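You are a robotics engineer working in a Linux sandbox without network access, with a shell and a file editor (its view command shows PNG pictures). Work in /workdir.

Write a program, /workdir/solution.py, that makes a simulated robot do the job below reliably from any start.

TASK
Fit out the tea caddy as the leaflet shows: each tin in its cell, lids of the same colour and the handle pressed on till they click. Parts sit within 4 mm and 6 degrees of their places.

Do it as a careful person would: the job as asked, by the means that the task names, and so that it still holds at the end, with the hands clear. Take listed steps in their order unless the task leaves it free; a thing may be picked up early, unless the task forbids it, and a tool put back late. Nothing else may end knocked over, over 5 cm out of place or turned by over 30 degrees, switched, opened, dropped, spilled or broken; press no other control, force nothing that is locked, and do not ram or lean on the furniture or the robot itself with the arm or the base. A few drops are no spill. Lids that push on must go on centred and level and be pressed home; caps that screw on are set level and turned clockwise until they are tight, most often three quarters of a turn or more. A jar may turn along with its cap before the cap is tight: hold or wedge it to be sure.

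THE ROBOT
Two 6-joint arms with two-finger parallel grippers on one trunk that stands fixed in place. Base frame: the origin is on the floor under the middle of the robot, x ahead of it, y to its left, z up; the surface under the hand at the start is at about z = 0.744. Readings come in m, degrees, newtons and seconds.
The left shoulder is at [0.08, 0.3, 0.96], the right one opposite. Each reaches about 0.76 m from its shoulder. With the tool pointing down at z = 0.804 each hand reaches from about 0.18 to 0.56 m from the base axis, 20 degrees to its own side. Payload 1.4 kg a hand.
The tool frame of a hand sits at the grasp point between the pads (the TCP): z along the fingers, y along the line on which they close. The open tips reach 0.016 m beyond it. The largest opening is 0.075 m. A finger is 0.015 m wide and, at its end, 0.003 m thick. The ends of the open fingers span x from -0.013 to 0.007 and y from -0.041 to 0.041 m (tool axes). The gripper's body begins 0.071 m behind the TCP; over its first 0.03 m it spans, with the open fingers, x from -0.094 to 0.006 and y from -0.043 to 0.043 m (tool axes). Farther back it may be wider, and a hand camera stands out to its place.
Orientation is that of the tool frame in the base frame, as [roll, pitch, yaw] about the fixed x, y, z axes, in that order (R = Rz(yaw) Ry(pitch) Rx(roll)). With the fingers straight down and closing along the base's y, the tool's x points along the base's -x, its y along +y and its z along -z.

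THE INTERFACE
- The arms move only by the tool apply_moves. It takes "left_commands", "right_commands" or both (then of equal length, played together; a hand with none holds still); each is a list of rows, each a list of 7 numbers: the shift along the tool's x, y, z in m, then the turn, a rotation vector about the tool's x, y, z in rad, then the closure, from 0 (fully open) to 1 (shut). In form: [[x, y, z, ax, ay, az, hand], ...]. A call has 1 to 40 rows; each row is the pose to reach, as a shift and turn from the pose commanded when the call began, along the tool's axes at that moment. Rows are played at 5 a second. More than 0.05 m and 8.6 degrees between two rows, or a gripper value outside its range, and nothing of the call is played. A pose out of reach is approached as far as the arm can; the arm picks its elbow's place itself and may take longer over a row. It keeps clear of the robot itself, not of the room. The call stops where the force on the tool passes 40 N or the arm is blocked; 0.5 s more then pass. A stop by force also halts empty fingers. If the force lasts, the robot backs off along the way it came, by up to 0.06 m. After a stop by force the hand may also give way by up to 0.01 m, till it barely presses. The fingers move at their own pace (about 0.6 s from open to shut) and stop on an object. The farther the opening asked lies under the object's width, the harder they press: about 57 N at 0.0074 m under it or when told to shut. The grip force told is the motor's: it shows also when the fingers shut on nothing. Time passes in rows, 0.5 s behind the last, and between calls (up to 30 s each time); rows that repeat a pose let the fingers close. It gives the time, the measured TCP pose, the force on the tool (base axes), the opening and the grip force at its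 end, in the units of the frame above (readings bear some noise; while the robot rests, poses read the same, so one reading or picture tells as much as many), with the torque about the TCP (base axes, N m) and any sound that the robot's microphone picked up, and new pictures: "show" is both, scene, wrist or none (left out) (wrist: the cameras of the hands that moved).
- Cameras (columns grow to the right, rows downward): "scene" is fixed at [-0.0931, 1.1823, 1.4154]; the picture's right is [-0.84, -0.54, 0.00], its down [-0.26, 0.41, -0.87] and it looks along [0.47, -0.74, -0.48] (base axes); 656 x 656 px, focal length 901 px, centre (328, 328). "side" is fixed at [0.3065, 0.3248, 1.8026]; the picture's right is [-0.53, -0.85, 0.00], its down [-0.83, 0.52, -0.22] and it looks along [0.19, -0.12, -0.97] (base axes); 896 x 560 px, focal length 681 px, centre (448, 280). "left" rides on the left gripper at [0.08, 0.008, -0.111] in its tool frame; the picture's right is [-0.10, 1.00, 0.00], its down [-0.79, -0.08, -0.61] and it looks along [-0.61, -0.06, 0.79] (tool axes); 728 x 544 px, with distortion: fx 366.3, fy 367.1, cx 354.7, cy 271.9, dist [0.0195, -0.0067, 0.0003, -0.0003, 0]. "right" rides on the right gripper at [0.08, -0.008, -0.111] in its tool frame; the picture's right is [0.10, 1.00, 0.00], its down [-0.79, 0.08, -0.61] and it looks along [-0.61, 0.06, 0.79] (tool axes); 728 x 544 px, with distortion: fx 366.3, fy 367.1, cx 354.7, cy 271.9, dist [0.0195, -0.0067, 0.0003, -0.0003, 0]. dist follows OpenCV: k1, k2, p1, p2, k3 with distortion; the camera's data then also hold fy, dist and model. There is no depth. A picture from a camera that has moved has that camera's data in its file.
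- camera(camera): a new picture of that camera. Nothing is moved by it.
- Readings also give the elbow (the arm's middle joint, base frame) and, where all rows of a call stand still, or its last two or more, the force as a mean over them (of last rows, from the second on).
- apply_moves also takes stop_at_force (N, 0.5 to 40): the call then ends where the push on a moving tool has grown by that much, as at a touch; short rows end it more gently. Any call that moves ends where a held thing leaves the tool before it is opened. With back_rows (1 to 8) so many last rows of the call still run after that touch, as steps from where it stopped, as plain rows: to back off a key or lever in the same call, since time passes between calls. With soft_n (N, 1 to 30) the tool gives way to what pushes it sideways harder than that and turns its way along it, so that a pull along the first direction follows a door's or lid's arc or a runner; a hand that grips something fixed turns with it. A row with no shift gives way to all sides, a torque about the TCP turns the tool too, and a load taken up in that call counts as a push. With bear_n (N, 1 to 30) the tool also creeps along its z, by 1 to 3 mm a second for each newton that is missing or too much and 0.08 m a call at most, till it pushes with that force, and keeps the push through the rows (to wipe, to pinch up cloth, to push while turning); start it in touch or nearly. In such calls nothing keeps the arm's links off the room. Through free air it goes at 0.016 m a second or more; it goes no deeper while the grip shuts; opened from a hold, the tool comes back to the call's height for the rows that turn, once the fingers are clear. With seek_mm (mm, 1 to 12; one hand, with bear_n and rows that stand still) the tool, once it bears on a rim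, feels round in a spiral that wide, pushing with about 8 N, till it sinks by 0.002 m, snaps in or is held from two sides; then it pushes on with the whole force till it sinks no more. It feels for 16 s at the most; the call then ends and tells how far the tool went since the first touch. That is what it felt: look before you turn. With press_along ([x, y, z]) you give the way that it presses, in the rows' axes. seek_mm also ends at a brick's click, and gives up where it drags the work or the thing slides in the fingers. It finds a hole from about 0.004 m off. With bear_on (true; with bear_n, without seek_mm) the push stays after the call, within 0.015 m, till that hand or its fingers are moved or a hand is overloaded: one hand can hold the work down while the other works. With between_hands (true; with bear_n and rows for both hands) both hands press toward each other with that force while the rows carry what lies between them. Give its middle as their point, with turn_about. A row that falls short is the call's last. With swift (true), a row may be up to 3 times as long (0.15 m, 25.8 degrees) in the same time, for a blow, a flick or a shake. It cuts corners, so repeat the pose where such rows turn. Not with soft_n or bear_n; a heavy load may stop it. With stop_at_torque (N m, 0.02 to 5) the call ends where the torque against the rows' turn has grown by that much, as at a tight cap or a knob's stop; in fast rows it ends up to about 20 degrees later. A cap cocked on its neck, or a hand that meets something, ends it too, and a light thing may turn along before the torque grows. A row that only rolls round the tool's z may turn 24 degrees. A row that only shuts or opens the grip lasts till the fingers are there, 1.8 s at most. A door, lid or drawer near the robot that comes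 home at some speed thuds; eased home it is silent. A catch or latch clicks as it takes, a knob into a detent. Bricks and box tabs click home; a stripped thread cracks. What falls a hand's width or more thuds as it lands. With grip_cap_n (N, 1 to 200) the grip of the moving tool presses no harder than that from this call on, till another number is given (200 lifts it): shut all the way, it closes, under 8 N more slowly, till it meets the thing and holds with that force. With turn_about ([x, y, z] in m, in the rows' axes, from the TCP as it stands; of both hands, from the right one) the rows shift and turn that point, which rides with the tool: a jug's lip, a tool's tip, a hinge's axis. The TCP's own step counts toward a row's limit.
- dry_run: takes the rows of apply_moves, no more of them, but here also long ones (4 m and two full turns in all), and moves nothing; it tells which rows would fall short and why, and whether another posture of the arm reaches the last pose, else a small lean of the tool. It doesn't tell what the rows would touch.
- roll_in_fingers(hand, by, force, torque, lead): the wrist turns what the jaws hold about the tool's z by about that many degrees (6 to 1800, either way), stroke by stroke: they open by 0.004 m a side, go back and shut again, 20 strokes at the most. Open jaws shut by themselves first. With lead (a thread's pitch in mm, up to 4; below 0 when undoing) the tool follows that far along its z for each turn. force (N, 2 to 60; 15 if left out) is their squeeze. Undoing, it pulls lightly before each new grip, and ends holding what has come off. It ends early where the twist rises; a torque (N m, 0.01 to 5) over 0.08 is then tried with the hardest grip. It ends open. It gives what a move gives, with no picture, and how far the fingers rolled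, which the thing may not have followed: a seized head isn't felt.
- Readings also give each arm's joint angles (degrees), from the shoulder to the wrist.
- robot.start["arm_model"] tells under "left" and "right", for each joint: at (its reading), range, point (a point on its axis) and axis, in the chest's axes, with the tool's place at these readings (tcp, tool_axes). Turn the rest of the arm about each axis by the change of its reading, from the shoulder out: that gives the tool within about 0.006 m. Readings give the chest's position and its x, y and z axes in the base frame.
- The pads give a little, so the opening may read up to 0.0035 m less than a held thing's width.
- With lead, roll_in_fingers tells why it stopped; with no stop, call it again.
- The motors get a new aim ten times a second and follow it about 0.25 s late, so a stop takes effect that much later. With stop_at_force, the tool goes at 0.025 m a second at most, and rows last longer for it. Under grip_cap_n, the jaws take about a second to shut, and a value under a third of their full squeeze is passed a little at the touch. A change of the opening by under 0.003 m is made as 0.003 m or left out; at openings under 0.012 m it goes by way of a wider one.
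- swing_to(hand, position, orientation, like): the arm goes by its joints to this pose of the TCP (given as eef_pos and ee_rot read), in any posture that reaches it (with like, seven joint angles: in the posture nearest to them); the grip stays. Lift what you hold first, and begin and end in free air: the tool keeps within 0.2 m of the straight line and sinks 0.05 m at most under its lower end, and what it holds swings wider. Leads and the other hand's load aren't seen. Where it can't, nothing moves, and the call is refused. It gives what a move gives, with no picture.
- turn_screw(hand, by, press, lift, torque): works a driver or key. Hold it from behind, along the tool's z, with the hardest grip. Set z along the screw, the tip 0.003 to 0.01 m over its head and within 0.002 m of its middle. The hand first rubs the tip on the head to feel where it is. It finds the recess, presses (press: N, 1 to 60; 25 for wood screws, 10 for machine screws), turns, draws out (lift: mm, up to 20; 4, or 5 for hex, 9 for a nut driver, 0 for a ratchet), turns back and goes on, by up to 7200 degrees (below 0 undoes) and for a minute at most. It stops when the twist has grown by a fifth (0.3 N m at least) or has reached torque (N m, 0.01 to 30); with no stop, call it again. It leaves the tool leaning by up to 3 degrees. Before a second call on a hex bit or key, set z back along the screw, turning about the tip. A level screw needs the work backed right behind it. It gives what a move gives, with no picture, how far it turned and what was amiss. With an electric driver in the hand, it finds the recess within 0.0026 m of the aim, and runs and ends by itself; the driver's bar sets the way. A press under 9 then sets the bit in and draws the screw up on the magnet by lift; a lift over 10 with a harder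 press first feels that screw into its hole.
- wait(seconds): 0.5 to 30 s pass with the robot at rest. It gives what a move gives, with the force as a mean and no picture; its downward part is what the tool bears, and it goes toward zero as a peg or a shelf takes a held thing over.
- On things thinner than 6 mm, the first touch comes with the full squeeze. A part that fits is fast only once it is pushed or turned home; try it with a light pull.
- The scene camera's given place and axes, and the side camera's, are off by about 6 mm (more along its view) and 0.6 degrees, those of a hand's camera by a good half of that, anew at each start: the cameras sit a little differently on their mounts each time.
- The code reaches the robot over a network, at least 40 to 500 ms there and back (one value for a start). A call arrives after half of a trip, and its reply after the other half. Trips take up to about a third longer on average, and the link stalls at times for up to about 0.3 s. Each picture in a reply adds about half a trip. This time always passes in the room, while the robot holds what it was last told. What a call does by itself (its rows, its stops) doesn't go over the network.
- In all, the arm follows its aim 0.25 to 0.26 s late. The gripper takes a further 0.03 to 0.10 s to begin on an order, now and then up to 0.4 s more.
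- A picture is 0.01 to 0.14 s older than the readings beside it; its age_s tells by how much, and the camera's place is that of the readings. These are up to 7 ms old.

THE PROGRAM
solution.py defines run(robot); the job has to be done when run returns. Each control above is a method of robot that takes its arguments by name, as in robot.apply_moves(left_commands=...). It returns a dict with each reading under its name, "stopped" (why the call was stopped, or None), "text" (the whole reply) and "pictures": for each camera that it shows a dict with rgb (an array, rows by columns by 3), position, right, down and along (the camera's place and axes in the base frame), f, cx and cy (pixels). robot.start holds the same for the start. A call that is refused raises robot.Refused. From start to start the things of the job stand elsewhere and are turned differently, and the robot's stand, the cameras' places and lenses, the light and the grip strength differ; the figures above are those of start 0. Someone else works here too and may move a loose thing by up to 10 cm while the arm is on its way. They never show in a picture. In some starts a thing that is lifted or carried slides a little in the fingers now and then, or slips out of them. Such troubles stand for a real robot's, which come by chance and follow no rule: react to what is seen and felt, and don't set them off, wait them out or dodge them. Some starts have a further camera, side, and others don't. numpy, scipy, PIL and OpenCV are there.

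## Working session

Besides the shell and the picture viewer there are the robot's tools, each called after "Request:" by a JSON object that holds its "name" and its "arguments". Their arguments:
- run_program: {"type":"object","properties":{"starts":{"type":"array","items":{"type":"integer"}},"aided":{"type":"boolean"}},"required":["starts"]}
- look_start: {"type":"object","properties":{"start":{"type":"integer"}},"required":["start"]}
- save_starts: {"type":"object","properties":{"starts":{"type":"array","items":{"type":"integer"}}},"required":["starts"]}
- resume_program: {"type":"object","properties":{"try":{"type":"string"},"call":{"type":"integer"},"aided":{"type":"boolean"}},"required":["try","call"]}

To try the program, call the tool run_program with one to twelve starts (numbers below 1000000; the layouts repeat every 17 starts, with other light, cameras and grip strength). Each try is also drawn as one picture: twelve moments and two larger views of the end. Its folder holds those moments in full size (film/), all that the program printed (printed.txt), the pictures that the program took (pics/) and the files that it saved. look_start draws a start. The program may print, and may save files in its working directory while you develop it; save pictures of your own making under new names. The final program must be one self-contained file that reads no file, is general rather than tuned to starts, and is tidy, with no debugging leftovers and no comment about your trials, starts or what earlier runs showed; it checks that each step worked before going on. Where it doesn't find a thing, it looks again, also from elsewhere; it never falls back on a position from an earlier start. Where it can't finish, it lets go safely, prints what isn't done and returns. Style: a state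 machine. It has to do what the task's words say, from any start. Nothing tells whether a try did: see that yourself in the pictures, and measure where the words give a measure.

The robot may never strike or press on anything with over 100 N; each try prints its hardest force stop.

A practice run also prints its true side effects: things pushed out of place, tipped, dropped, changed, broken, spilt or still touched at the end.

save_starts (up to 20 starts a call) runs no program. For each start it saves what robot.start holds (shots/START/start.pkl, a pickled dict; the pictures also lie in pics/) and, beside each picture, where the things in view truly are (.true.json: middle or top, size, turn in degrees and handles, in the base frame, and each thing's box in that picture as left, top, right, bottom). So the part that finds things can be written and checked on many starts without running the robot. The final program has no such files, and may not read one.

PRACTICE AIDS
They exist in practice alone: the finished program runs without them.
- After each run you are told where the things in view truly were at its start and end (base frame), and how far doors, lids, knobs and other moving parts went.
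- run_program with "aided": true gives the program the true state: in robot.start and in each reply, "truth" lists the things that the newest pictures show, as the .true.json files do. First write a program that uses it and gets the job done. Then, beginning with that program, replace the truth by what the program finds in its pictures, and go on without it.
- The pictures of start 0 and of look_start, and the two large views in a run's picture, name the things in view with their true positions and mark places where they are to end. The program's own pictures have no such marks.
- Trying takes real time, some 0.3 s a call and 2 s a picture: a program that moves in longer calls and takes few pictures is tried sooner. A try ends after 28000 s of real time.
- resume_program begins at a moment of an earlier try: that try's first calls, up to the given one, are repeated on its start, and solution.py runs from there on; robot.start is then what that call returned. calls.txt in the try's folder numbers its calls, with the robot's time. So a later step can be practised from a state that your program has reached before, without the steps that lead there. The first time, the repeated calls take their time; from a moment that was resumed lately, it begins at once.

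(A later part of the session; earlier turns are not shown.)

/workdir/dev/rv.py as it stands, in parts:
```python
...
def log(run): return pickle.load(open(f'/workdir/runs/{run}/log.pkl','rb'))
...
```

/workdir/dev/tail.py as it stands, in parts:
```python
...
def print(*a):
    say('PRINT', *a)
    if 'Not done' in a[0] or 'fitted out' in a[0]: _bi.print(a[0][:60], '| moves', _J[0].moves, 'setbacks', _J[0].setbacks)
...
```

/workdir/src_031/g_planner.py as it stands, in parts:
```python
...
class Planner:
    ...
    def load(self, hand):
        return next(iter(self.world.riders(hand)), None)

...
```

```bash
cd /workdir; cat src/f_arms.py src/g_planner.py
```

```text
# ---------------------------------------------------------------- moving the arms

FRICTION, FRICTION_PER_LEVER = np.array([[0.41, 0.1, 0.5, 0.72, 0.95, 0.76], [0, 1.35, 0.8, 2.5, 0, 0]]) * DEG
STIFFNESS = np.array([80, 80, 80, 10, 10, 10]) * 1000.0
WIDE_OPEN = 75.0
ROW_SHIFT, ROW_TURN, ROWS = 42.0, 7.5 * DEG, 40
LEAST_TURN, OVERRUN = 0.02 * DEG, np.array([2.5, 2.5, 0, 2.5, 2.5, 2.5]) * DEG
LEAST_STEP, RUN_UP = np.array([[0.08, 0.3, 0.6, 0.3, 0.3, 0.3], [0.7, 2, -1, 1, 1.2, 1.2]]) * DEG
ERROR_WEIGHTS = np.array([1, 1, 1, 30, 30, 60])
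CORRECTING = np.array([PLANE, SWING, PLANE, ALL, PLANE, ALL])
NO_EFFORT = np.zeros((2, 3))
BRACED_WRIST = np.array([1, 1, 0, -0.6, -0.6, -0.6])


class Setback(Exception):
    """A step didn't go as planned."""


class OutOfReach(Setback):
    pass


def between(*postures):
    """A dense path through the postures."""
    legs = [np.linspace(a, b, 2 + int(np.abs(b - a).max() / (1.5 * DEG)))[1:] for a, b in zip(postures, postures[1:])]
    return np.vstack([postures[0], *legs])


def row_lengths(hand, path):
    """Each step's length, as a share of the longest row."""
    tools = forward(hand, path)
    steps = to_vector(inv(tools[:-1]) @ tools[1:])
    return np.max([norm(steps[:, :3], axis=1) / ROW_SHIFT, norm(steps[:, 3:], axis=1) / ROW_TURN,
                   np.abs(np.diff(path, axis=0)).max(1) / (1.5 * ROW_TURN)], 0) + 1e-9


def paced(hand, path, speed):
    """Rows along a dense path that start and end gently."""
    along = np.r_[0, np.cumsum(row_lengths(hand, path))] / speed
    count = int(along[-1]) + 3
    pace = np.minimum(np.minimum(np.arange(1, count + 1), np.arange(count, 0, -1)), 3)
    return np.array([np.interp(np.cumsum(pace) / pace.sum() * along[-1], along, angles) for angles in path.T]).T


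def ramp(hand, start, end):
    """As few rows as lead from one command to another."""
    return np.linspace(start, end, 2 + int(row_lengths(hand, np.array([start, end]))[0]))[1:]


class Arms:
    """Drives the soft joints, leading each by as much as its friction and its work hold it back."""

    def __init__(self, robot):
        self.robot, self.reply = robot, robot.start
        self.world = World(self.read_stance())
        self.command = {hand: self.joints(hand) for hand in HANDS}
        self.closure = dict.fromkeys(HANDS, 0.0)
        self.bias = {hand: np.zeros(6) for hand in HANDS}
        self.extra_friction = {hand: np.zeros(6) for hand in HANDS}
        self.clicks = 0

    def read_stance(self):
        return {hand: (read_joints(self.reply, hand), round(self.reply[hand + "_width"] * 1000, 1)) for hand in HANDS}

    def joints(self, hand):
        return self.world.stance[hand][0]

    def opening(self, hand):
        return self.world.stance[hand][1]

    def note(self, reply):
        self.reply = reply
        self.clicks += reply["text"].count("snap") + reply["text"].count("click")
        self.world.take_stance(self.read_stance())

    def play(self, commands, hold=0, **options):
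        """Sends rows of commanded joint angles and holds the last."""
        count = max(map(len, commands.values())) + hold
        for first in range(0, count, ROWS):
            rows, ends = {}, {}
            for hand, path in commands.items():
                part = np.array(path)[np.minimum(np.arange(first, min(first + ROWS, count)), len(path) - 1)]
                part = np.clip(part, LOWEST - OVERRUN, HIGHEST + OVERRUN)
                steps = to_vector(inv(forward(hand, self.command[hand])) @ forward(hand, part))
                closures = np.full(len(steps), self.closure[hand])
                rows[hand + "_commands"] = np.c_[steps[:, :3] / 1000, steps[:, 3:], closures].tolist()
                ends[hand] = part[-1]
            self.note(self.robot.apply_moves(**rows, **options))
            self.command.update(ends)
            stop = self.reply["stopped"]
            if stop or "out of reach" in self.reply["text"]:
                for hand in commands:
                    self.regain(hand)
                raise Setback(stop) if stop else OutOfReach("the arm fell short")

    def regain(self, hand):
        """Commands the pose that the hand has got to, so that the next rows count from a known one."""
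        self.command[hand], like = self.joints(hand), list(self.reply[hand + "_joint angles"])
        like[3] = max(like[3], 30)
        with suppress(self.robot.Refused):
            self.note(self.robot.swing_to(hand=hand, position=list(self.reply[hand + "_eef_pos"]),
                                          orientation=list(self.reply[hand + "_ee_rot"]), like=like))

    def pictures(self, hands, show):
        at_ease = {hand: self.led(hand, self.joints(hand), 0) for hand in hands}
        self.play({hand: ramp(hand, self.command[hand], at_ease[hand]) for hand in hands}, show=show)
        taken = self.reply["pictures"]
        return [Picture(name, taken[name]) for name in (*hands, *FIXED_CAMERAS) if name in taken]

    def strain(self, hand, joints, effort):
        """How far the joints give under an effort: a point of the tool and the force that it exerts."""
        return torques(hand, joints + self.world.joint_error(hand, joints), *effort) / STIFFNESS

    def led(self, hand, joints, side, effort=NO_EFFORT):
        """The command that brings each joint to its angle, turning to the given side."""
        friction = FRICTION + self.extra_friction[hand] + FRICTION_PER_LEVER * np.abs(World.levers(hand, joints))
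        return joints + self.bias[hand] + side * friction + self.strain(hand, joints, effort)

    def follow(self, paths, speed=1.0, learning=0.0, effort=NO_EFFORT):
        """Moves along dense paths of joint readings; in free air, the lag that is left tunes the lead."""
        commands, sides, slacks = {}, {}, dict(self.world.slack)
        for hand, path in paths.items():
            side = [np.zeros(6)]
            for step in np.diff(path, axis=0):
                side.append(np.clip(side[-1] + step / LEAST_TURN, -1, 1))
                slacks[hand] = np.clip(slacks[hand] - step, -BACKLASH, BACKLASH)
            led = self.led(hand, path, np.array([side[1], *side[1:]]), effort)
            commands[hand] = np.vstack([ramp(hand, self.command[hand], led[0]), paced(hand, led, speed)])
            sides[hand] = np.trunc(side[-1])
        self.play(commands, hold=1)
        for hand, path in paths.items():
            turned_back = np.ptp(path, axis=0) > np.abs(path[-1] - path[0]) + BACKLASH
            self.world.slack[hand] = np.where(turned_back, slacks[hand], self.world.slack[hand])
            lag = learning / 2 * np.clip(path[-1] - self.joints(hand), -0.6 * DEG, 0.6 * DEG)
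            self.bias[hand] = np.clip(self.bias[hand] + lag * np.abs(sides[hand]), -DEG, DEG)
            self.extra_friction[hand] = np.clip(self.extra_friction[hand] + lag * sides[hand], -0.7 * DEG, 0.7 * DEG)

    def slopes(self, hand):
        """How each joint's turn moves the load, or else the tool: outward, sideways, up, and about those axes."""
        joints = self.joints(hand)
        place = self.world.pose((self.world.riders(hand) + [hand])[0])[:3, 3]
        frame = inv(shift(*place) @ turn("z", joints[0])) @ self.world.pose(hand)
        return ERROR_WEIGHTS[:, None] * adjoint(frame) @ jacobian(hand, joints)

    def shared_out(self, hand, steps, moving):
        """The steps of the moving joints alone that do most nearly the same."""
        slopes = self.slopes(hand)
        extra = steps * ~moving @ (np.linalg.pinv(slopes * moving) @ slopes).T
        return (steps + extra / max(1, np.abs(extra).max() / (2 * DEG))) * moving

    def joints_for(self, hand, tools):
        joints = self.world.joints_for(hand, tools)
        if leeway(joints).min() < min(-2.5 * DEG, leeway(self.joints(hand)) - DEG):
            raise OutOfReach("a joint is at its limit")
        return joints

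    def go(self, hand, tool, speed=0.3, **options):
        """Goes straight to a pose. A joint whose step would be lost in its friction stands still."""
        start, joints = self.world.pose(hand), self.joints(hand)
        motion = to_vector(inv(start) @ tool)
        shares = np.linspace(0, 1, 2 + int(norm(motion[:3]) / 6))[:, None]
        path = self.joints_for(hand, start @ to_pose(shares * motion))
        steps = self.shared_out(hand, path - path[0], np.abs(path - path[0]).max(0) > LEAST_STEP)
        self.follow({hand: joints + steps + shares * self.lost_motion(hand, steps[-1] - steps[-2])}, speed, **options)

    def lost_motion(self, hand, step):
        """How far the readings turn, on such a step, before the joints follow."""
        return (step != 0) * self.world.slack[hand] + np.sign(step) * BACKLASH

    def rise(self, hand, height):
        try:
            self.go(hand, shift(z=height) @ self.world.pose(hand), 0.25, learning=0.5 * (height > 15))
        except OutOfReach:
            self.dip(hand, -height)

    def dip(self, hand, depth):
        """Lowers the hand with the shoulder alone, which adds no error of the other joints."""
        joints = self.joints(hand)
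        self.follow({hand: between(joints, joints - LIFT * depth / self.slopes(hand)[2, 1])}, 0.1)

    def settle(self, hand, tool, tolerance, above=0.0):
        """Gets to a pose in free air, or to where a dip leads to it, and tells whether that took a move.

        The joints that are off back away and come in again, always from the same side, so that they lag alike.
        """
        for attempt in range(9):
            joints, slopes = self.joints(hand), self.slopes(hand)
            step = self.joints_for(hand, tool) - joints + LIFT * above / slopes[2, 1]
            error = slopes @ step
            error -= slopes[:, 1] / slopes[2, 1] * np.clip(error[2], -above / 3, above / 3)
            moving = CORRECTING[np.abs(error) > tolerance * (1 + attempt / 8)].any(0)
            if not moving.any():
                break
            goal = joints + self.shared_out(hand, step, moving) + self.lost_motion(hand, moving * RUN_UP)
            self.follow({hand: between(joints, goal - moving * RUN_UP, goal)}, 0.2, 1 / min(1.4 + attempt, 3.5))
        return attempt > 0

    def push(self, hand, point, *forces, drive=1):
        """Exerts one force after the other with a point of the tool; the drive is the share of friction made up for."""
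        rows, joints = [self.command[hand]], self.joints(hand)
        for force in forces:
            side = drive * np.clip(self.strain(hand, joints, (point, force)) / (0.5 * DEG), -1, 1)
            rows += list(ramp(hand, rows[-1], self.led(hand, joints, side, (point, force))))
        self.play({hand: rows[1:]}, hold=2)

    def relax(self, hand):
        self.push(hand, *NO_EFFORT)

    def set_opening(self, hand, opening):
        """Takes effect with the hand's next rows."""
        self.closure[hand] = float(np.clip(1 - opening / WIDE_OPEN, 0, 1))

    def work_fingers(self, hand, opening):
        self.set_opening(hand, opening)
        self.play({hand: [self.command[hand]]}, hold=3)


# ---------------------------------------------------------------- postures and paths

DOWN = np.diag([-1.0, 1, -1, 1])
PAD_POINT = np.array([2.0, 0, 9])
FINGER_END = np.array([(7, 0, 15.9), (-3.9, 0, 15.9), (-16.7, 0, 2.1)])
TRUNK = Shape([box((-100, 162), 455, (795, 930))])


def slanted(tilt):
    """The tool pointing down, with its fingers swung by the tilt towards x."""
    return turn("y", -np.asarray(tilt, float)) @ DOWN


def stand_by(hand, bearing, out, height, yaw=0, tilt=0, roll=0):
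    """A posture high over the table, given about the shoulder in degrees and millimetres."""
    place = shift(*SHOULDER[hand]) @ turn("z", bearing * DEG) @ shift(out, 0, height)
    return inverse(hand, place @ turn("z", yaw * DEG) @ slanted(tilt * DEG) @ turn("x", roll * DEG))


REST = {"left": stand_by("left", 25, 200, 30), "right": stand_by("right", -20, 200, 30)}


def finger_probes(opening):
    """Points on the fingers, and the margins that they are to keep."""
    depths = np.array([15.9, 12, 8, 3, -3, -11, -20, -30, -42, -54, -68])
    back = np.interp(-depths, (-15.9, -2.1, 35, 53), (-3.9, -16.7, -50, -96))
    thick = np.interp(-depths, (-15.9, 0, 11, 54), (2.9, 5.6, 7.6, 25))
    points = np.vstack([np.c_[7 + share * (back - 7), side * (opening / 2 + layer * thick), depths]
                        for share, layer in ((0, 0), (0, 1), (0.5, 1), (1, 1), (1, 0)) for side in SIDES])
    points = np.vstack([points, grid((7, -45, -96), (-43, -20, 0, 20, 43), (-66, -84))])
    return points, 0.05 * (15.9 - points[:, 2])


def hand_clearance(world, hand, joints, opening, ignoring=(), load=None):
    """For each posture, the least room around the arm and what it holds, and the lowest points that were tried."""
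    tool = world.tool_at(hand, joints)
    points, margins = finger_probes(opening)
    if load:
        outline = carry(world.bodies[load].pose, SHAPES[load].fixed_edges[::3, :3])
        points, margins = np.vstack([points, outline]), np.r_[margins, np.zeros(len(outline))]
    centres, radii = spheres(hand, joints + world.joint_error(hand, joints), ARM_SPHERES[2:])
    points = np.concatenate([carry(tool, points), carry(world.base_error(hand), centres)], -2)
    margins = np.r_[margins, radii]
    names = [name for name in SHAPES if name in world.bodies and name not in (*ignoring, load)]
    gaps = np.minimum(world.clearance(points, names, margins + 24), points[..., 2] - world.pose("table")[2, 3])
    return (np.minimum(gaps, TRUNK.distance(points)) - margins).min(-1), points - np.outer(margins, (0, 0, 1))


def posture_cost(joints):
    """Grows as a joint nears its limit or the elbow straightens."""
    room = np.minimum(leeway(joints), (joints[..., 2] - LOWEST[2] - 5 * DEG) / 2) / DEG
    return np.where(room > 0.5, 6 * np.exp(-np.abs(room) / 3), np.inf)


def unsteadiness(joints, play):
    """A cost for fitting a part with so much play while the elbow is stretched."""
    return 0.6 / play * (np.maximum(-joints[..., 2] / DEG - 30, 0) / 11) ** 2


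class Planner:
    """Finds postures and paths that keep clear of everything known."""

    def __init__(self, world, ground):
        self.world, self.ground = world, ground
        self.failures = {hand: [] for hand in HANDS}

    def load(self, hand):
        return next(iter(self.world.riders(hand)), None)

    def crowding(self, hand, joints, opening, ignoring=(), load=None):
        """A cost for each posture that grows as the hand nears something."""
        gap, points = hand_clearance(self.world, hand, joints, opening, ignoring, load)
        clutter = (self.ground.clutter(points) + self.world.pose("table")[2, 3] - points[..., 2]).max(-1)
        return np.where(gap > 0.3, 6 * np.exp(-np.abs(gap) / 2.5), np.inf) + np.maximum(clutter, 0) / 5

    def descent(self, hand, tools, lift):
        """Postures on the way down to these poses of the tool, the last first."""
        low, middle, high = (self.world.joints_for(hand, shift(z=height) @ tools) for height in (0, lift / 2, lift))
        return low, high, middle, high - 3 * DEG * LIFT, high - 6 * DEG * LIFT

    def pose_costs(self, hand, tools, opening, lift, ignoring=()):
        """The cost of coming down to each of these poses of the tool; poses that have failed cost more."""
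        postures = self.descent(hand, tools, lift)
        costs = np.maximum(posture_cost(postures[0]), posture_cost(postures[1]))
        for joints in postures:
            alive = np.isfinite(costs)
            if alive.any():
                cost = posture_cost(joints[alive]) + self.crowding(hand, joints[alive], opening, ignoring)
                costs[alive] = np.maximum(costs[alive], cost)
        return costs + 2 * sum(alike(failure, tools, 30, 17) for failure in self.failures[hand])

    def arm_gap(self, hand, joints, other_joints):
        (own, own_radii), (other, other_radii) = (spheres(name, angles, ARM_SPHERES + HAND_SPHERES)
                                                  for name, angles in ((hand, joints), (OTHER[hand], other_joints)))
        return (norm(own[..., None, :] - other, axis=-1) - own_radii[:, None] - other_radii).min((-1, -2))

    def levelled(self, hand, path):
        """The path with the wrist turned so that a load leans no more than at its ends."""
        tools = forward(hand, path)
        up = unit(np.linspace(tools[0, 2, :3], tools[-1, 2, :3], len(path)))
        twist = np.cross(up, tools[:, 2, :3])
        pivot = shift(*inv(FLANGE)[:3, 3])
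        turned = inverse(hand, tools @ pivot @ to_pose(np.c_[0 * twist, twist]) @ inv(pivot))
        return np.clip(turned, np.minimum(LOWEST, path), np.maximum(HIGHEST, path))

    def route(self, hand, goal, opening):
        """A low path to a posture that has room all the way."""
        start, load = self.world.stance[hand][0], self.load(hand)
        best, best_cost = None, np.inf
        for height, drawn_in in product((0, 30, 60, 100, 150, 220), (False, True)):
            first, last = raised(start, max(0, height - self.lead(hand, start, goal))), \
                raised(goal, max(0, height - self.lead(hand, goal, start)))
            detour = [np.r_[end[0], REST[hand][1:4], end[4:]] for end in (first, last)] if drawn_in else []
            across = between(first, *detour, last)
            path = np.vstack([between(start, first)[:-1], self.levelled(hand, across) if load else across,
                              between(last, goal)[1:]])
            gap, points = hand_clearance(self.world, hand, path, opening, load=load)
            clutter = (self.ground.clutter(points) + self.world.pose("table")[2, 3] - points[..., 2]).max(-1)
            gap = np.minimum(gap, self.arm_gap(hand, path, self.world.stance[OTHER[hand]][0]))
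            away = [norm(points[..., :2] - points[end, :, :2], axis=-1).max(1) for end in (0, -1)]
            wanted = np.minimum(16, np.minimum(gap[0] + 0.2 * away[0], gap[-1] + 0.2 * away[1]) - 2)
            cost = (height / 50 + 3 * drawn_in + 2 * max(0, (wanted - gap).max())
                    + max(0, clutter.max() - max(clutter[0], clutter[-1], -15)) / 4)
            if cost < best_cost and gap.min() > min(0, gap[0], gap[-1]) - 2:
                best, best_cost = path, cost
            if best_cost < height / 50 + 0.5:
                break
        if best is None:
            raise Setback("no free path")
        return best

    @staticmethod
    def lead(hand, joints, other):
        """How much higher the tool is in the one posture than in the other."""
        return max(0, forward(hand, joints)[2, 3] - forward(hand, other)[2, 3])

    def viewpoint(self, hand, picture, points, axis, others):
        """A posture from which the camera sees the points about along the axis, clear of the other arm's postures."""
        world, count, middle = self.world, 30000, points.mean(0)
        bearing = np.arctan2(*(middle - SHOULDER[hand])[1::-1]) + RANDOM.uniform(-1.5, 1.5, count)
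        distance = RANDOM.uniform(220, 470, count)
        aim = to_pose(np.c_[np.zeros((count, 3)), RANDOM.uniform((-0.55, 0.15, -1), (0.55, 0.6, 1), (count, 3))])
        tools = (shift(*middle) @ turn("z", bearing) @ slanted(RANDOM.uniform(0.2, 1.15, count)) @ shift(z=-distance)
                 @ aim @ shift(*-world.bodies[picture.camera].pose[:3, 3]))
        joints = world.joints_for(hand, tools)
        good = posture_cost(joints) < 1.2
        for other in others:
            good[good] = self.arm_gap(hand, joints[good], other) > 35
        good &= np.cumsum(good) <= 400
        views = middle - carry(tools[good], [world.bodies[picture.camera].pose[:3, 3]])[:, 0]
        merits = np.minimum(np.abs(unit(views) @ axis), 0.75) - distance[good] / 1000
        order = np.argsort(-merits)
        order = order[self.crowding(hand, joints[good][order], 10) < 0.004][:50]
        trial, best, best_score = world.copy(), None, -np.inf
        for posture, merit in zip(joints[good][order], merits[order]):
            trial.stance.update({hand: (posture, 0), OTHER[hand]: (others[0], 0)})
            score = merit + 1.5 * trial.in_sight(picture, points).mean()
            if score > best_score:
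                best, best_score = posture, score
        return best
```

```bash
cd /workdir; export OMP_NUM_THREADS=1; python - <<'E'
import pickle,numpy as np
np.set_printoptions(precision=1,suppress=True,linewidth=200)
L=pickle.load(open('runs/031_start99/log.pkl','rb'))
for e in L[36:53]:
    r=e['r']; print(e['n'],np.array(r['left_eef_pos'])*1000,r['left_contact_force'],r['left_joint angles'],r['left_width'], np.degrees(e['cmd']['left']), e['poses']['blue tin'][:3,3], [(t.get('name'),t.get('middle')) for t in (r.get('truth') or []) if 'blue tin' == t.get('name')] if isinstance(r.get('truth'),list) else '')
print(L[38]['poses']['table'][:3,3])
E
python dev/rv.py 31_99:38:l 31_99:52:l 31_99:55:s 31_99:0:t
```

```text
36 [593.1 206.9 839.5] [-0.8, -0.4, -5.5] [9.0, 47.0, 0.0, 73.3, 28.8, 83.9, -11.9] 0.049 [ -9.1  44.4 -17.7  29.1   6.2  11.8] [594.5 205.8 777.3] []
37 [ 464.1 -129.8  846.1] [3.4, -2.5, 3.0] [46.6, 59.2, 0.0, 49.7, 38.6, 88.0, -5.1] 0.049 [-46.6  59.7 -39.7  37.4   1.5   4.6] [ 466.7 -128.5  782.6] []
38 [ 464.4 -129.5  845.9] [-2.2, 1.6, -0.8] [46.5, 59.2, 0.0, 49.8, 38.5, 87.8, -5.2] 0.049 [-46.6  58.9 -40.2  38.4   2.    5.1] [ 466.4 -130.   782.4] []
39 [ 468.3 -129.8  808. ] [-11.1, 10.8, 3.1] [46.2, 60.9, 0.0, 55.7, 29.9, 87.8, -5.2] 0.049 [-45.6  63.5 -35.2  29.7   2.1   5.2] [ 469.7 -133.1  744.7] []
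40 [ 469.6 -130.5  807.9] [-10.3, 9.0, 4.1] [46.2, 60.9, 0.0, 55.8, 29.4, 87.8, -5.2] 0.049 [-45.5  63.9 -35.   29.3   2.2   5.2] [ 471.2 -134.1  744.6] []
41 [ 470.9 -132.7  807.8] [-9.4, 9.9, 4.5] [46.3, 61.3, 0.0, 55.1, 29.4, 87.8, -5.2] 0.049 [-46.1  64.2 -35.   29.1   2.2   5.2] [ 473.1 -136.2  744.5] []
42 [ 470.5 -132.4  807.7] [-9.1, 8.2, 5.4] [46.3, 61.0, 0.0, 55.9, 28.7, 87.8, -5.2] 0.049 [-46.1  64.3 -34.8  29.    2.2   5.2] [ 473.  -136.   744.3] []
43 [ 470.4 -132.6  807.7] [-10.4, 11.0, 6.3] [46.3, 60.9, 0.0, 56.1, 28.5, 87.8, -5.2] 0.049 [-46.1  64.5 -34.8  29.1   2.2   5.2] [ 473.1 -136.1  744.4] []
44 [ 470.6 -133.   807.3] [-9.1, 9.4, 6.7] [46.3, 61.3, 0.0, 55.3, 29.1, 87.8, -5.2] 0.049 [-46.2  64.6 -34.8  29.2   2.2   5.2] [ 473.2 -136.2  743.9] []
45 [ 470.4 -133.7  807. ] [-10.7, 11.0, 6.7] [46.4, 61.3, 0.0, 55.4, 28.9, 87.9, -5.2] 0.049 [-46.2  64.8 -34.6  29.2   2.2   5.2] [ 473.6 -136.6  743.6] []
46 [ 469.8 -133.   807.1] [-10.8, 12.2, 6.2] [46.4, 61.0, 0.0, 56.1, 28.4, 87.9, -5.2] 0.049 [-46.3  64.9 -34.5  29.2   2.1   5.2] [ 473.  -136.   743.7] []
47 [ 470.2 -132.6  807. ] [-8.6, 9.9, 6.8] [46.3, 60.9, 0.0, 56.2, 28.4, 87.8, -5.2] 0.049 [-46.3  65.  -34.5  29.4   2.1   5.2] [ 472.9 -136.   743.7] []
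48 [ 471.4 -134.   806.2] [-8.8, 9.0, 8.1] [46.3, 61.4, 0.0, 55.5, 28.5, 87.8, -5.2] 0.049 [-46.2  65.1 -33.5  28.1   2.2   5.2] [ 474.3 -137.5  742.8] []
49 [ 471.8 -134.5  808.3] [-0.1, -2.5, 2.8] [46.3, 61.2, 0.0, 55.4, 28.4, 87.8, -5.2] 0.049 [-46.2  62.  -34.2  28.1   2.2   5.2] [ 470.  -130.   731.2] []
50 [ 472.  -134.2  808.3] [-4.8, 4.1, 1.9] [46.3, 61.3, 0.0, 55.4, 28.4, 87.8, -5.2] 0.055 [-46.2  62.  -34.2  28.1   2.2   5.2] [ 470.  -130.   731.2] []
51 [ 471.4 -132.9  843.8] [-1.4, 1.5, -3.9] [46.2, 59.2, 0.0, 51.0, 35.4, 87.8, -5.2] 0.055 [-46.2  56.9 -40.3  36.5   2.2   5.2] [ 470.  -130.   731.2] []
52 [ 470.8 -132.7  842.3] [-3.9, 2.6, 0.5] [46.3, 59.3, 0.0, 51.1, 35.4, 87.8, -5.2] 0.055 [-46.1  59.7 -38.9  35.2   2.2   5.2] [ 470.  -130.   731.2] []
[  0.    0.  731.2]
31_99:38:l ra .87/.44/1/1.0; puli .08/.62/0/.1; blti .88/.93/1/1.0; lodi .86/.13/1/1.0; fishdi .53/.09/0/1.0; seshdi .89/.19/1/1.0; ha .72/.40/1/1.0
31_99:52:l ra .89/.46/1/1.0; puli .07/.47/0/.1; blti .13/.97/6/.2; lodi .76/.51/1/1.0; fishdi .87/.53/0/1.0; seshdi .91/.48/3/1.0; ha .73/.41/1/1.0
31_99:55:s ca .74/.91/1/1.0; ra .74/.47/0/1.0; blti .30/.89/2/.2; lodi .69/.60/0/1.0; fishdi .37/.35/0/1.0; seshdi .60/.35/0/.9; ha .63/.83/0/.9
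31_99:0:t 
```

View /workdir/v/a.png

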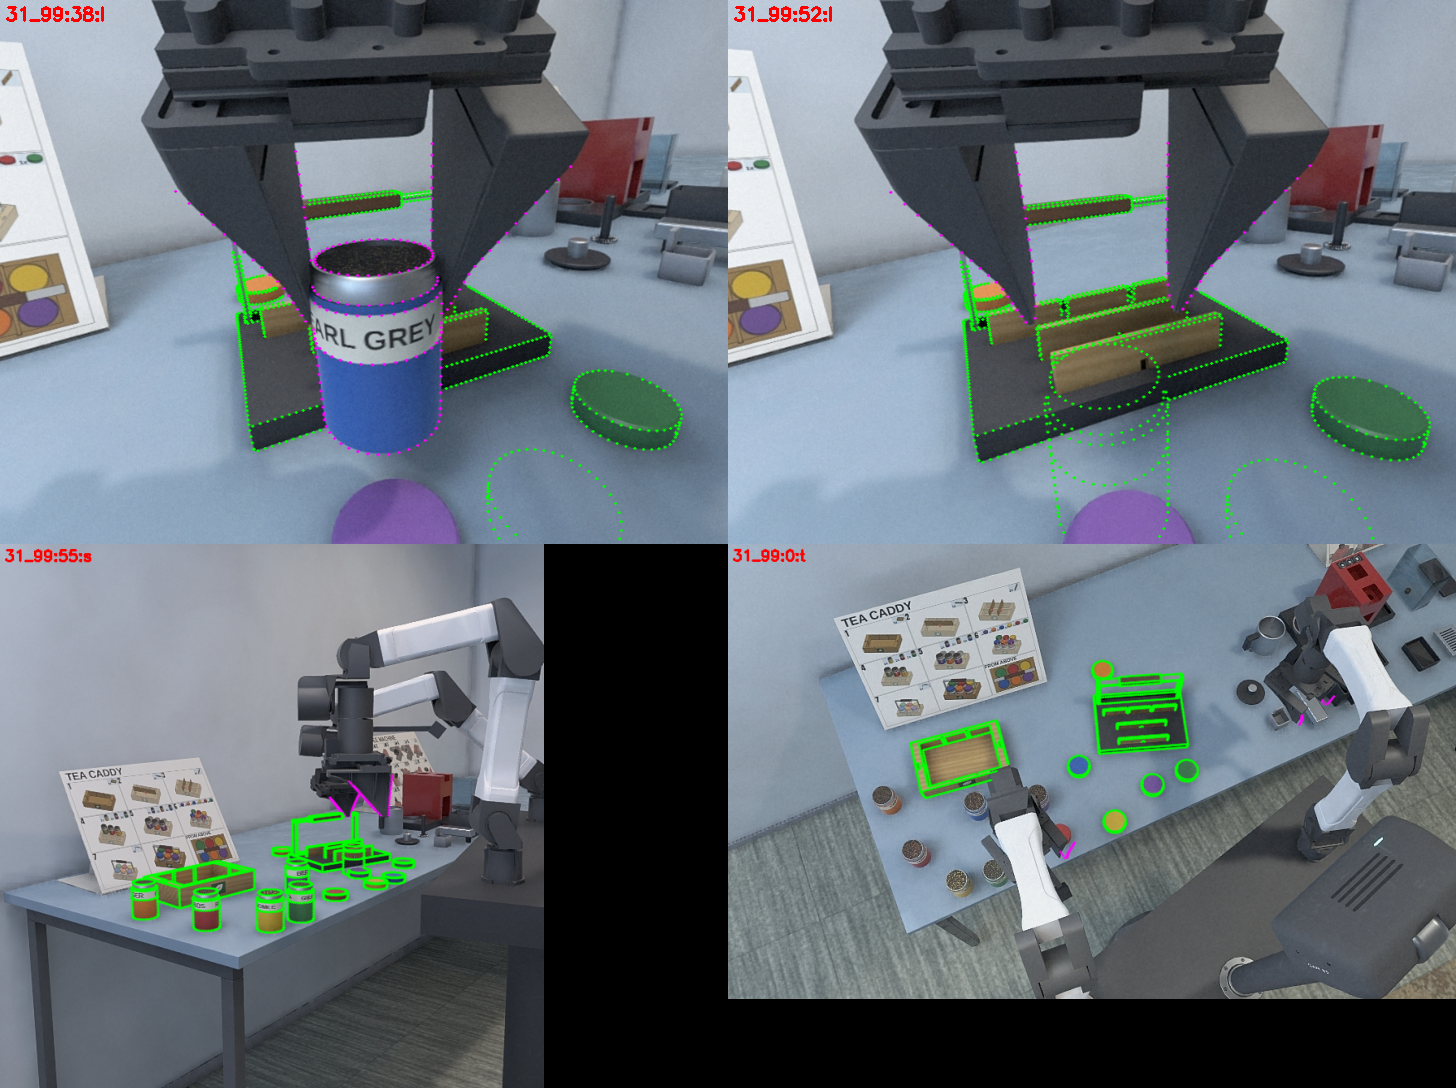

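```bash
cd /workdir; cat src/e_lookout.py
```

```text
# ---------------------------------------------------------------- finding things

MOUNT_DOUBT, FIXED_CAMERA_DOUBT = spread(2.5, 2.5, 3, 0.35, 0.35, 0.35), spread(6, 6, 10, 0.6, 0.6, 0.6)
TABLE_HEIGHT, TABLE_DOUBT = 742.0, spread(z=8)
SLOT_PLAY, SEATED = spread(0.7, 0.4, 0.1, 1.2, 0.05, 0.3), spread(0, 0, 0.3, 0.3, 0.3, 0.3)
NUDGE, SLIP = spread(4, 4, yaw=2.5), spread(4, 0.2, 4, 0.5, 6, 0.5)
END_ON = adjoint(shift(z=TIN_HEIGHT)) @ spread(pitch=20) @ adjoint(shift(z=TIN_HEIGHT)).T
ON_TABLE = ("caddy", "rack", *LIDS, *TINS)


def painted(picture, shape, poses, up=(0, 0, 1)):
    """For poses before the camera: which paint spots face it, have their colour, and have that colour around them."""
    tests = []
    for colour, spots in shape.paint.items():
        facing = shape.distance(spots + 4 * unit(inv(poses)[..., None, :3, 3] - spots)) > 1.9
        around = spots + 25 * unit((spots - shape.spots.mean(0)) * (1 - np.abs(up)))
        tests.append([facing, *(picture.has_colour(colour, picture.project(carry(poses, points)))
                                for points in (spots, around))])
    return np.concatenate(tests, -1)


class Lookout:
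    """Keeps the world in step with the pictures, and finds the things that are new or have moved."""

    def __init__(self, world):
        self.world = world
        self.sightings = dict.fromkeys(SHAPES, 0)
        self.label_votes = 0.0
        world.put("table", None, shift(z=TABLE_HEIGHT), TABLE_DOUBT)

    def study(self, picture, wanted=()):
        """Takes in a picture and returns the things seen in it, but for those in the hands."""
        world = self.world
        self.calibrate(picture)
        seen, doubted = self.confirm(picture, [name for name in SHAPES if name in world.bodies
                                               and world.bodies[name].parent not in HANDS])
        if len(doubted) > max(2, len(seen)) and picture.hand:
            world.loosen(picture.hand + " offset", np.diag((0.4 * OFFSET_DOUBT) ** 2))
        more, doubted = self.confirm(picture, doubted)
        seen += more
        for name in SHAPES:
            if picture.hand and doubted.get(name, 1) < 0.45:
                self.sightings[name] = 0
            loose = name in ON_TABLE and (name not in world.bodies or world.bodies[name].parent == "table")
            if loose and name not in seen and (name in doubted or name in wanted or not self.sightings[name]):
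                seen += [name] * self.search(picture, name, name in wanted)
        if "caddy" in seen:
            self.read_label(picture)
        return seen

    def calibrate(self, picture):
        world, hand = self.world, picture.hand
        if picture.camera not in world.bodies:
            if hand:
                mount = inv(forward(hand, world.stance[hand][0])) @ picture.told_pose
                world.put(picture.camera, hand, mount, MOUNT_DOUBT)
            else:
                world.put(picture.camera, None, picture.told_pose, FIXED_CAMERA_DOUBT)
        if hand:
            match = world.match(picture, hand + " gripper")
            if match.score > 0.65 and match.surprise < 30:
                world.absorb(picture, hand + " gripper", match)

    def paint(self, picture, name, match, trust):
        """The share of the paint in sight that has its colour; with little in sight, the trust counts."""
        facing, coloured, _ = painted(picture, SHAPES[name], match.pose)
        spots = carry(self.world.pose(picture.camera) @ match.pose, SHAPES[name].spots)
        facing &= self.world.in_sight(picture, spots, name) & (SHAPES[name].distance(SHAPES[name].spots) < 1)
        return ((facing & coloured).sum() + 4 * trust) / (facing.sum() + 4)

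    def confirm(self, picture, names):
        """The things seen where expected, and the scores of those that fit badly although in plain view.

        A plate that is seen edge-on tells little of its pose, and a tin that is seen end-on nothing of its lean.
        """
        world, seen, doubted = self.world, [], {}
        for name in names:
            body, match, moved = world.bodies[name], world.match(picture, name), False
            held, edge_on = body.parent in HANDS, name in RACKED and body.parent == picture.hand
            end_on = held and name in TINS and norm(world.relation(name, picture.camera)[0][:2, 3]) < 40
            mishap = SLIP * (not edge_on) if held else level(body.pose, NUDGE) * (body.parent == "table")
            in_view = match.share > 0.4 or match.extent > 60
            if mishap.any() and in_view and (match.score < 0.55 or match.surprise > 25):
                wider = world.match(picture, name, mishap)
                gain = wider.score - match.score - 0.005 * (wider.surprise - match.surprise)
                if gain > 0.1 and wider.score > (0.55 if held else 0.65):
                    match, moved = wider, True
            plausible = match.score and match.surprise < 30 and (held or self.paint(picture, name, match, 1) > 0.35)
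            enough = 0.45 if (held or lean(body.pose) > 1) and match.share > 0.6 else 0.58
            if plausible and match.score > enough and (match.share > 0.25 or match.extent > 35):
                if moved:
                    world.loosen(name, mishap)
                    for hand in {picture.hand, body.parent} & set(HANDS):
                        world.loosen(hand + " play", np.diag((3 * PLAY_DOUBT) ** 2))
                world.absorb(picture, name, match, 4 * SLIP * edge_on + END_ON * end_on)
                self.sightings[name] += 1
                seen.append(name)
            elif match.share > 0.6:
                doubted[name] = match.score * plausible
        return seen, doubted

    def candidates(self, picture, name, rest):
        """Free places on the table at which the picture has the colours of the thing, if it rests so."""
        shape, camera = SHAPES[name], self.world.relation("table", picture.camera)[0]
        colour, spots = next(iter(shape.paint.items()))
        pixels = grid(*(range(0, size, 3) for size in picture.size))
        pixels = pixels[picture.has_colour(colour, pixels)]
        if len(pixels) < 8:
            return []
        rays = rotate(camera, picture.rays(RANDOM.permutation(pixels)[:400]))
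        rays = rays[rays[:, 2] < -0.1]
        places = camera[:3, 3] + rays * (carry(rest, spots)[:, 2].mean() - camera[2, 3]) / rays[:, 2:]
        others = [other for other in self.world.riders("table") if other != name and self.sightings[other] > 1]
        on_table = carry(self.world.pose("table"), places * (1, 1, 0) + (0, 0, 3))
        places = places[self.world.clearance(on_table, others, 9) > 5]
        turning = 0 if shape.rings and not lean(rest) else 1 / shape.radius
        places[:, 2] = RANDOM.uniform(-np.pi, np.pi, len(places)) * shape.radius
        for width in shape.radius * np.array([0.3, 0.15, 0.08, 0.04, 0]):
            if not len(places):
                return []
            poses = shift(*places[:, :2].T) @ turn("z", places[:, 2] * turning) @ rest
            facing, coloured, around = painted(picture, shape, inv(camera) @ poses, rest[2, :3])
            scores, kept = (facing & coloured).sum(1) / (facing.sum(1) + 2) - 0.7 * around.mean(1), []
            while len(kept) < 4 and scores.max() > (0.15 if width else 0.4):
                kept.append(scores.argmax())
                scores[norm((places - places[kept[-1]]) * (1, 1, turning > 0), axis=1) < shape.radius] = 0
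            places = np.repeat(places[kept], 50, 0)
            places += width * RANDOM.normal(size=places.shape) * (np.arange(len(places)) % 50 > 0)[:, None]
        return list(poses[kept])

    def try_pose(self, picture, name, pose):
        """How well a thing and what it bears fit the picture near a pose, that pose made good, and the match."""
        trial = self.world.copy()
        self.place(trial, name, pose, spread(5, 5, yaw=10 if lean(pose) > 0.1 else 4 * (not SHAPES[name].rings)))
        match = trial.match(picture, name)
        if not match.score or match.share < 0.55 and match.extent < 90 or self.paint(picture, name, match, 0) < 0.55:
            return 0, pose, match
        trial.absorb(picture, name, match)
        riders = [trial.match(picture, part) for part in trial.riders(name) if match.score > 0.6]
        score = np.mean([match.score, *(rider.score + 0.08 for rider in riders if rider.share > 0.4)])
        return min(score, match.score), trial.bodies[name].pose, match

    def search(self, picture, name, fallen):
        poses = self.candidates(picture, name, np.eye(4))
        if name == "caddy" and name in self.world.bodies:
            poses = [pose @ turn("z", np.pi * (pose[:3, 0] @ self.world.pose(name)[:3, 0] < 0)) for pose in poses]
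        if fallen and name in TINS:
            poses += [pose @ inv(TOPPLED) @ turn("z", yaw * DEG) @ TOPPLED
                      for pose in self.candidates(picture, name, TOPPLED) for yaw in range(0, 360, 90)]
        for keep in (2, 1):
            fits = sorted((self.try_pose(picture, name, pose) for pose in poses), key=lambda fit: -fit[0])
            poses = [pose for score, pose, _ in fits[:keep] if score > 0.4]
        if not poses or fits[0][0] < (0.52 if lean(poses[0]) > 0.1 else 0.66):
            return False
        has_heading = lean(poses[0]) > 0.1 or not SHAPES[name].rings
        self.place(self.world, name, poses[0], spread(60, 60, yaw=30 * has_heading))
        self.world.absorb(picture, name, fits[0][2])
        self.sightings[name] = 1
        return True

    @staticmethod
    def place(world, name, pose, covariance):
        world.put(name, "table", pose, level(pose, covariance), SHAPES[name])
        for part, slot in RACKED.items():
            if name == "rack" and part not in world.bodies:
                world.put(part, name, shift(0, slot, RACK_FLOOR), SLOT_PLAY, SHAPES[part])

    def read_label(self, picture):
        """Votes on whether the leaf label is on the wall that is taken for the caddy's front."""
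        for side in SIDES:
            spots = LABEL * (1, side, 1)
            if self.world.in_sight(picture, carry(self.world.pose("caddy"), spots)).all():
                pixels = picture.project(carry(self.world.relation(picture.camera, "caddy")[0], spots))
                if np.linalg.svd(pixels - pixels.mean(0))[1][1] > 10:
                    self.label_votes += side * (0.6 - picture.has_colour("wood", pixels).mean())


class Ground:
    """A map that tells bare table from its edge and from things that aren't part of the job."""
    STEP, CORNER, SIZE = 10, np.array([0, -900]), (110, 180)

    def __init__(self):
        self.cells = self.CORNER + self.STEP * grid(*map(range, self.SIZE))
        self.views, self.votes = np.zeros((2, len(self.cells)))
        self.reaches, self.heights = np.zeros((2, *self.SIZE))

    def study(self, world, picture):
        points = carry(world.pose("table"), np.c_[self.cells, np.ones(len(self.cells))])
        gap = world.clearance(points, [name for name in ON_TABLE if name in world.bodies], 80)
        seen = world.in_sight(picture, points)
        known = seen & (gap > 15) & (gap < 60)
        if known.sum() > 100:
            pixels = picture.project(carry(inv(world.pose(picture.camera)), points))
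            red, green, blue = np.log(picture.read(cv2.blur(picture.rgb, (3, 3)), pixels[None])[0] + 3.0).T
            blueness, redness, brightness = (v - np.median(v[known]) for v in (blue - green, red - green, green))
            bare = (blueness > -0.09) & (blueness < 0.2) & (np.abs(redness) < 0.15) & (brightness > -0.6)
            self.views += seen | (gap < 10)
            self.votes += (seen & bare) | (gap < 10)

    def finish(self, world):
        """Draws the maps. The work area is the bare table among the things; all else may rise steeply from it."""
        corners = [carry(world.pose(name), SHAPES[name].solids[0]) for name in ON_TABLE if name in world.bodies]
        planes = ConvexHull(np.vstack([*corners, *SHOULDER.values()])[:, :2]).equations
        among = (self.cells @ planes[:, :2].T + planes[:, 2] < 20).all(1).reshape(self.SIZE)
        far = np.all([norm(self.cells - SHOULDER[hand][:2], axis=1) > 380 for hand in HANDS], 0).reshape(self.SIZE)
        bare = ((self.votes > 0.35 * self.views) & (self.votes > 1)).reshape(self.SIZE)
        bare = cv2.medianBlur(bare.astype(np.uint8), 3)
        taken = (bare == 0) & (np.maximum.accumulate(bare) & (self.views > 1).reshape(self.SIZE) | far & ~among)
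        taken = cv2.morphologyEx(taken, cv2.MORPH_OPEN, np.ones((3, 3)))
        self.reaches, beyond = (self.STEP * cv2.distanceTransform(area, cv2.DIST_L2, 3)
                                for area in (bare & among, 1 - (bare & among)))
        self.heights = cv2.dilate(taken, np.ones((7, 7))) * np.minimum(40 * taken + 1.6 * beyond, 270)

    def at(self, image, points):
        cell = np.clip(np.round((points[..., :2] - self.CORNER) / self.STEP), 0, np.subtract(self.SIZE, 1))
        return image[tuple(np.moveaxis(cell.astype(int), -1, 0))]

    def room(self, points):
        """How far the bare table reaches around each point."""
        return self.at(self.reaches, points)

    def clutter(self, points):
        """The likely height of whatever else stands at each point."""
        return self.at(self.heights, points)
```

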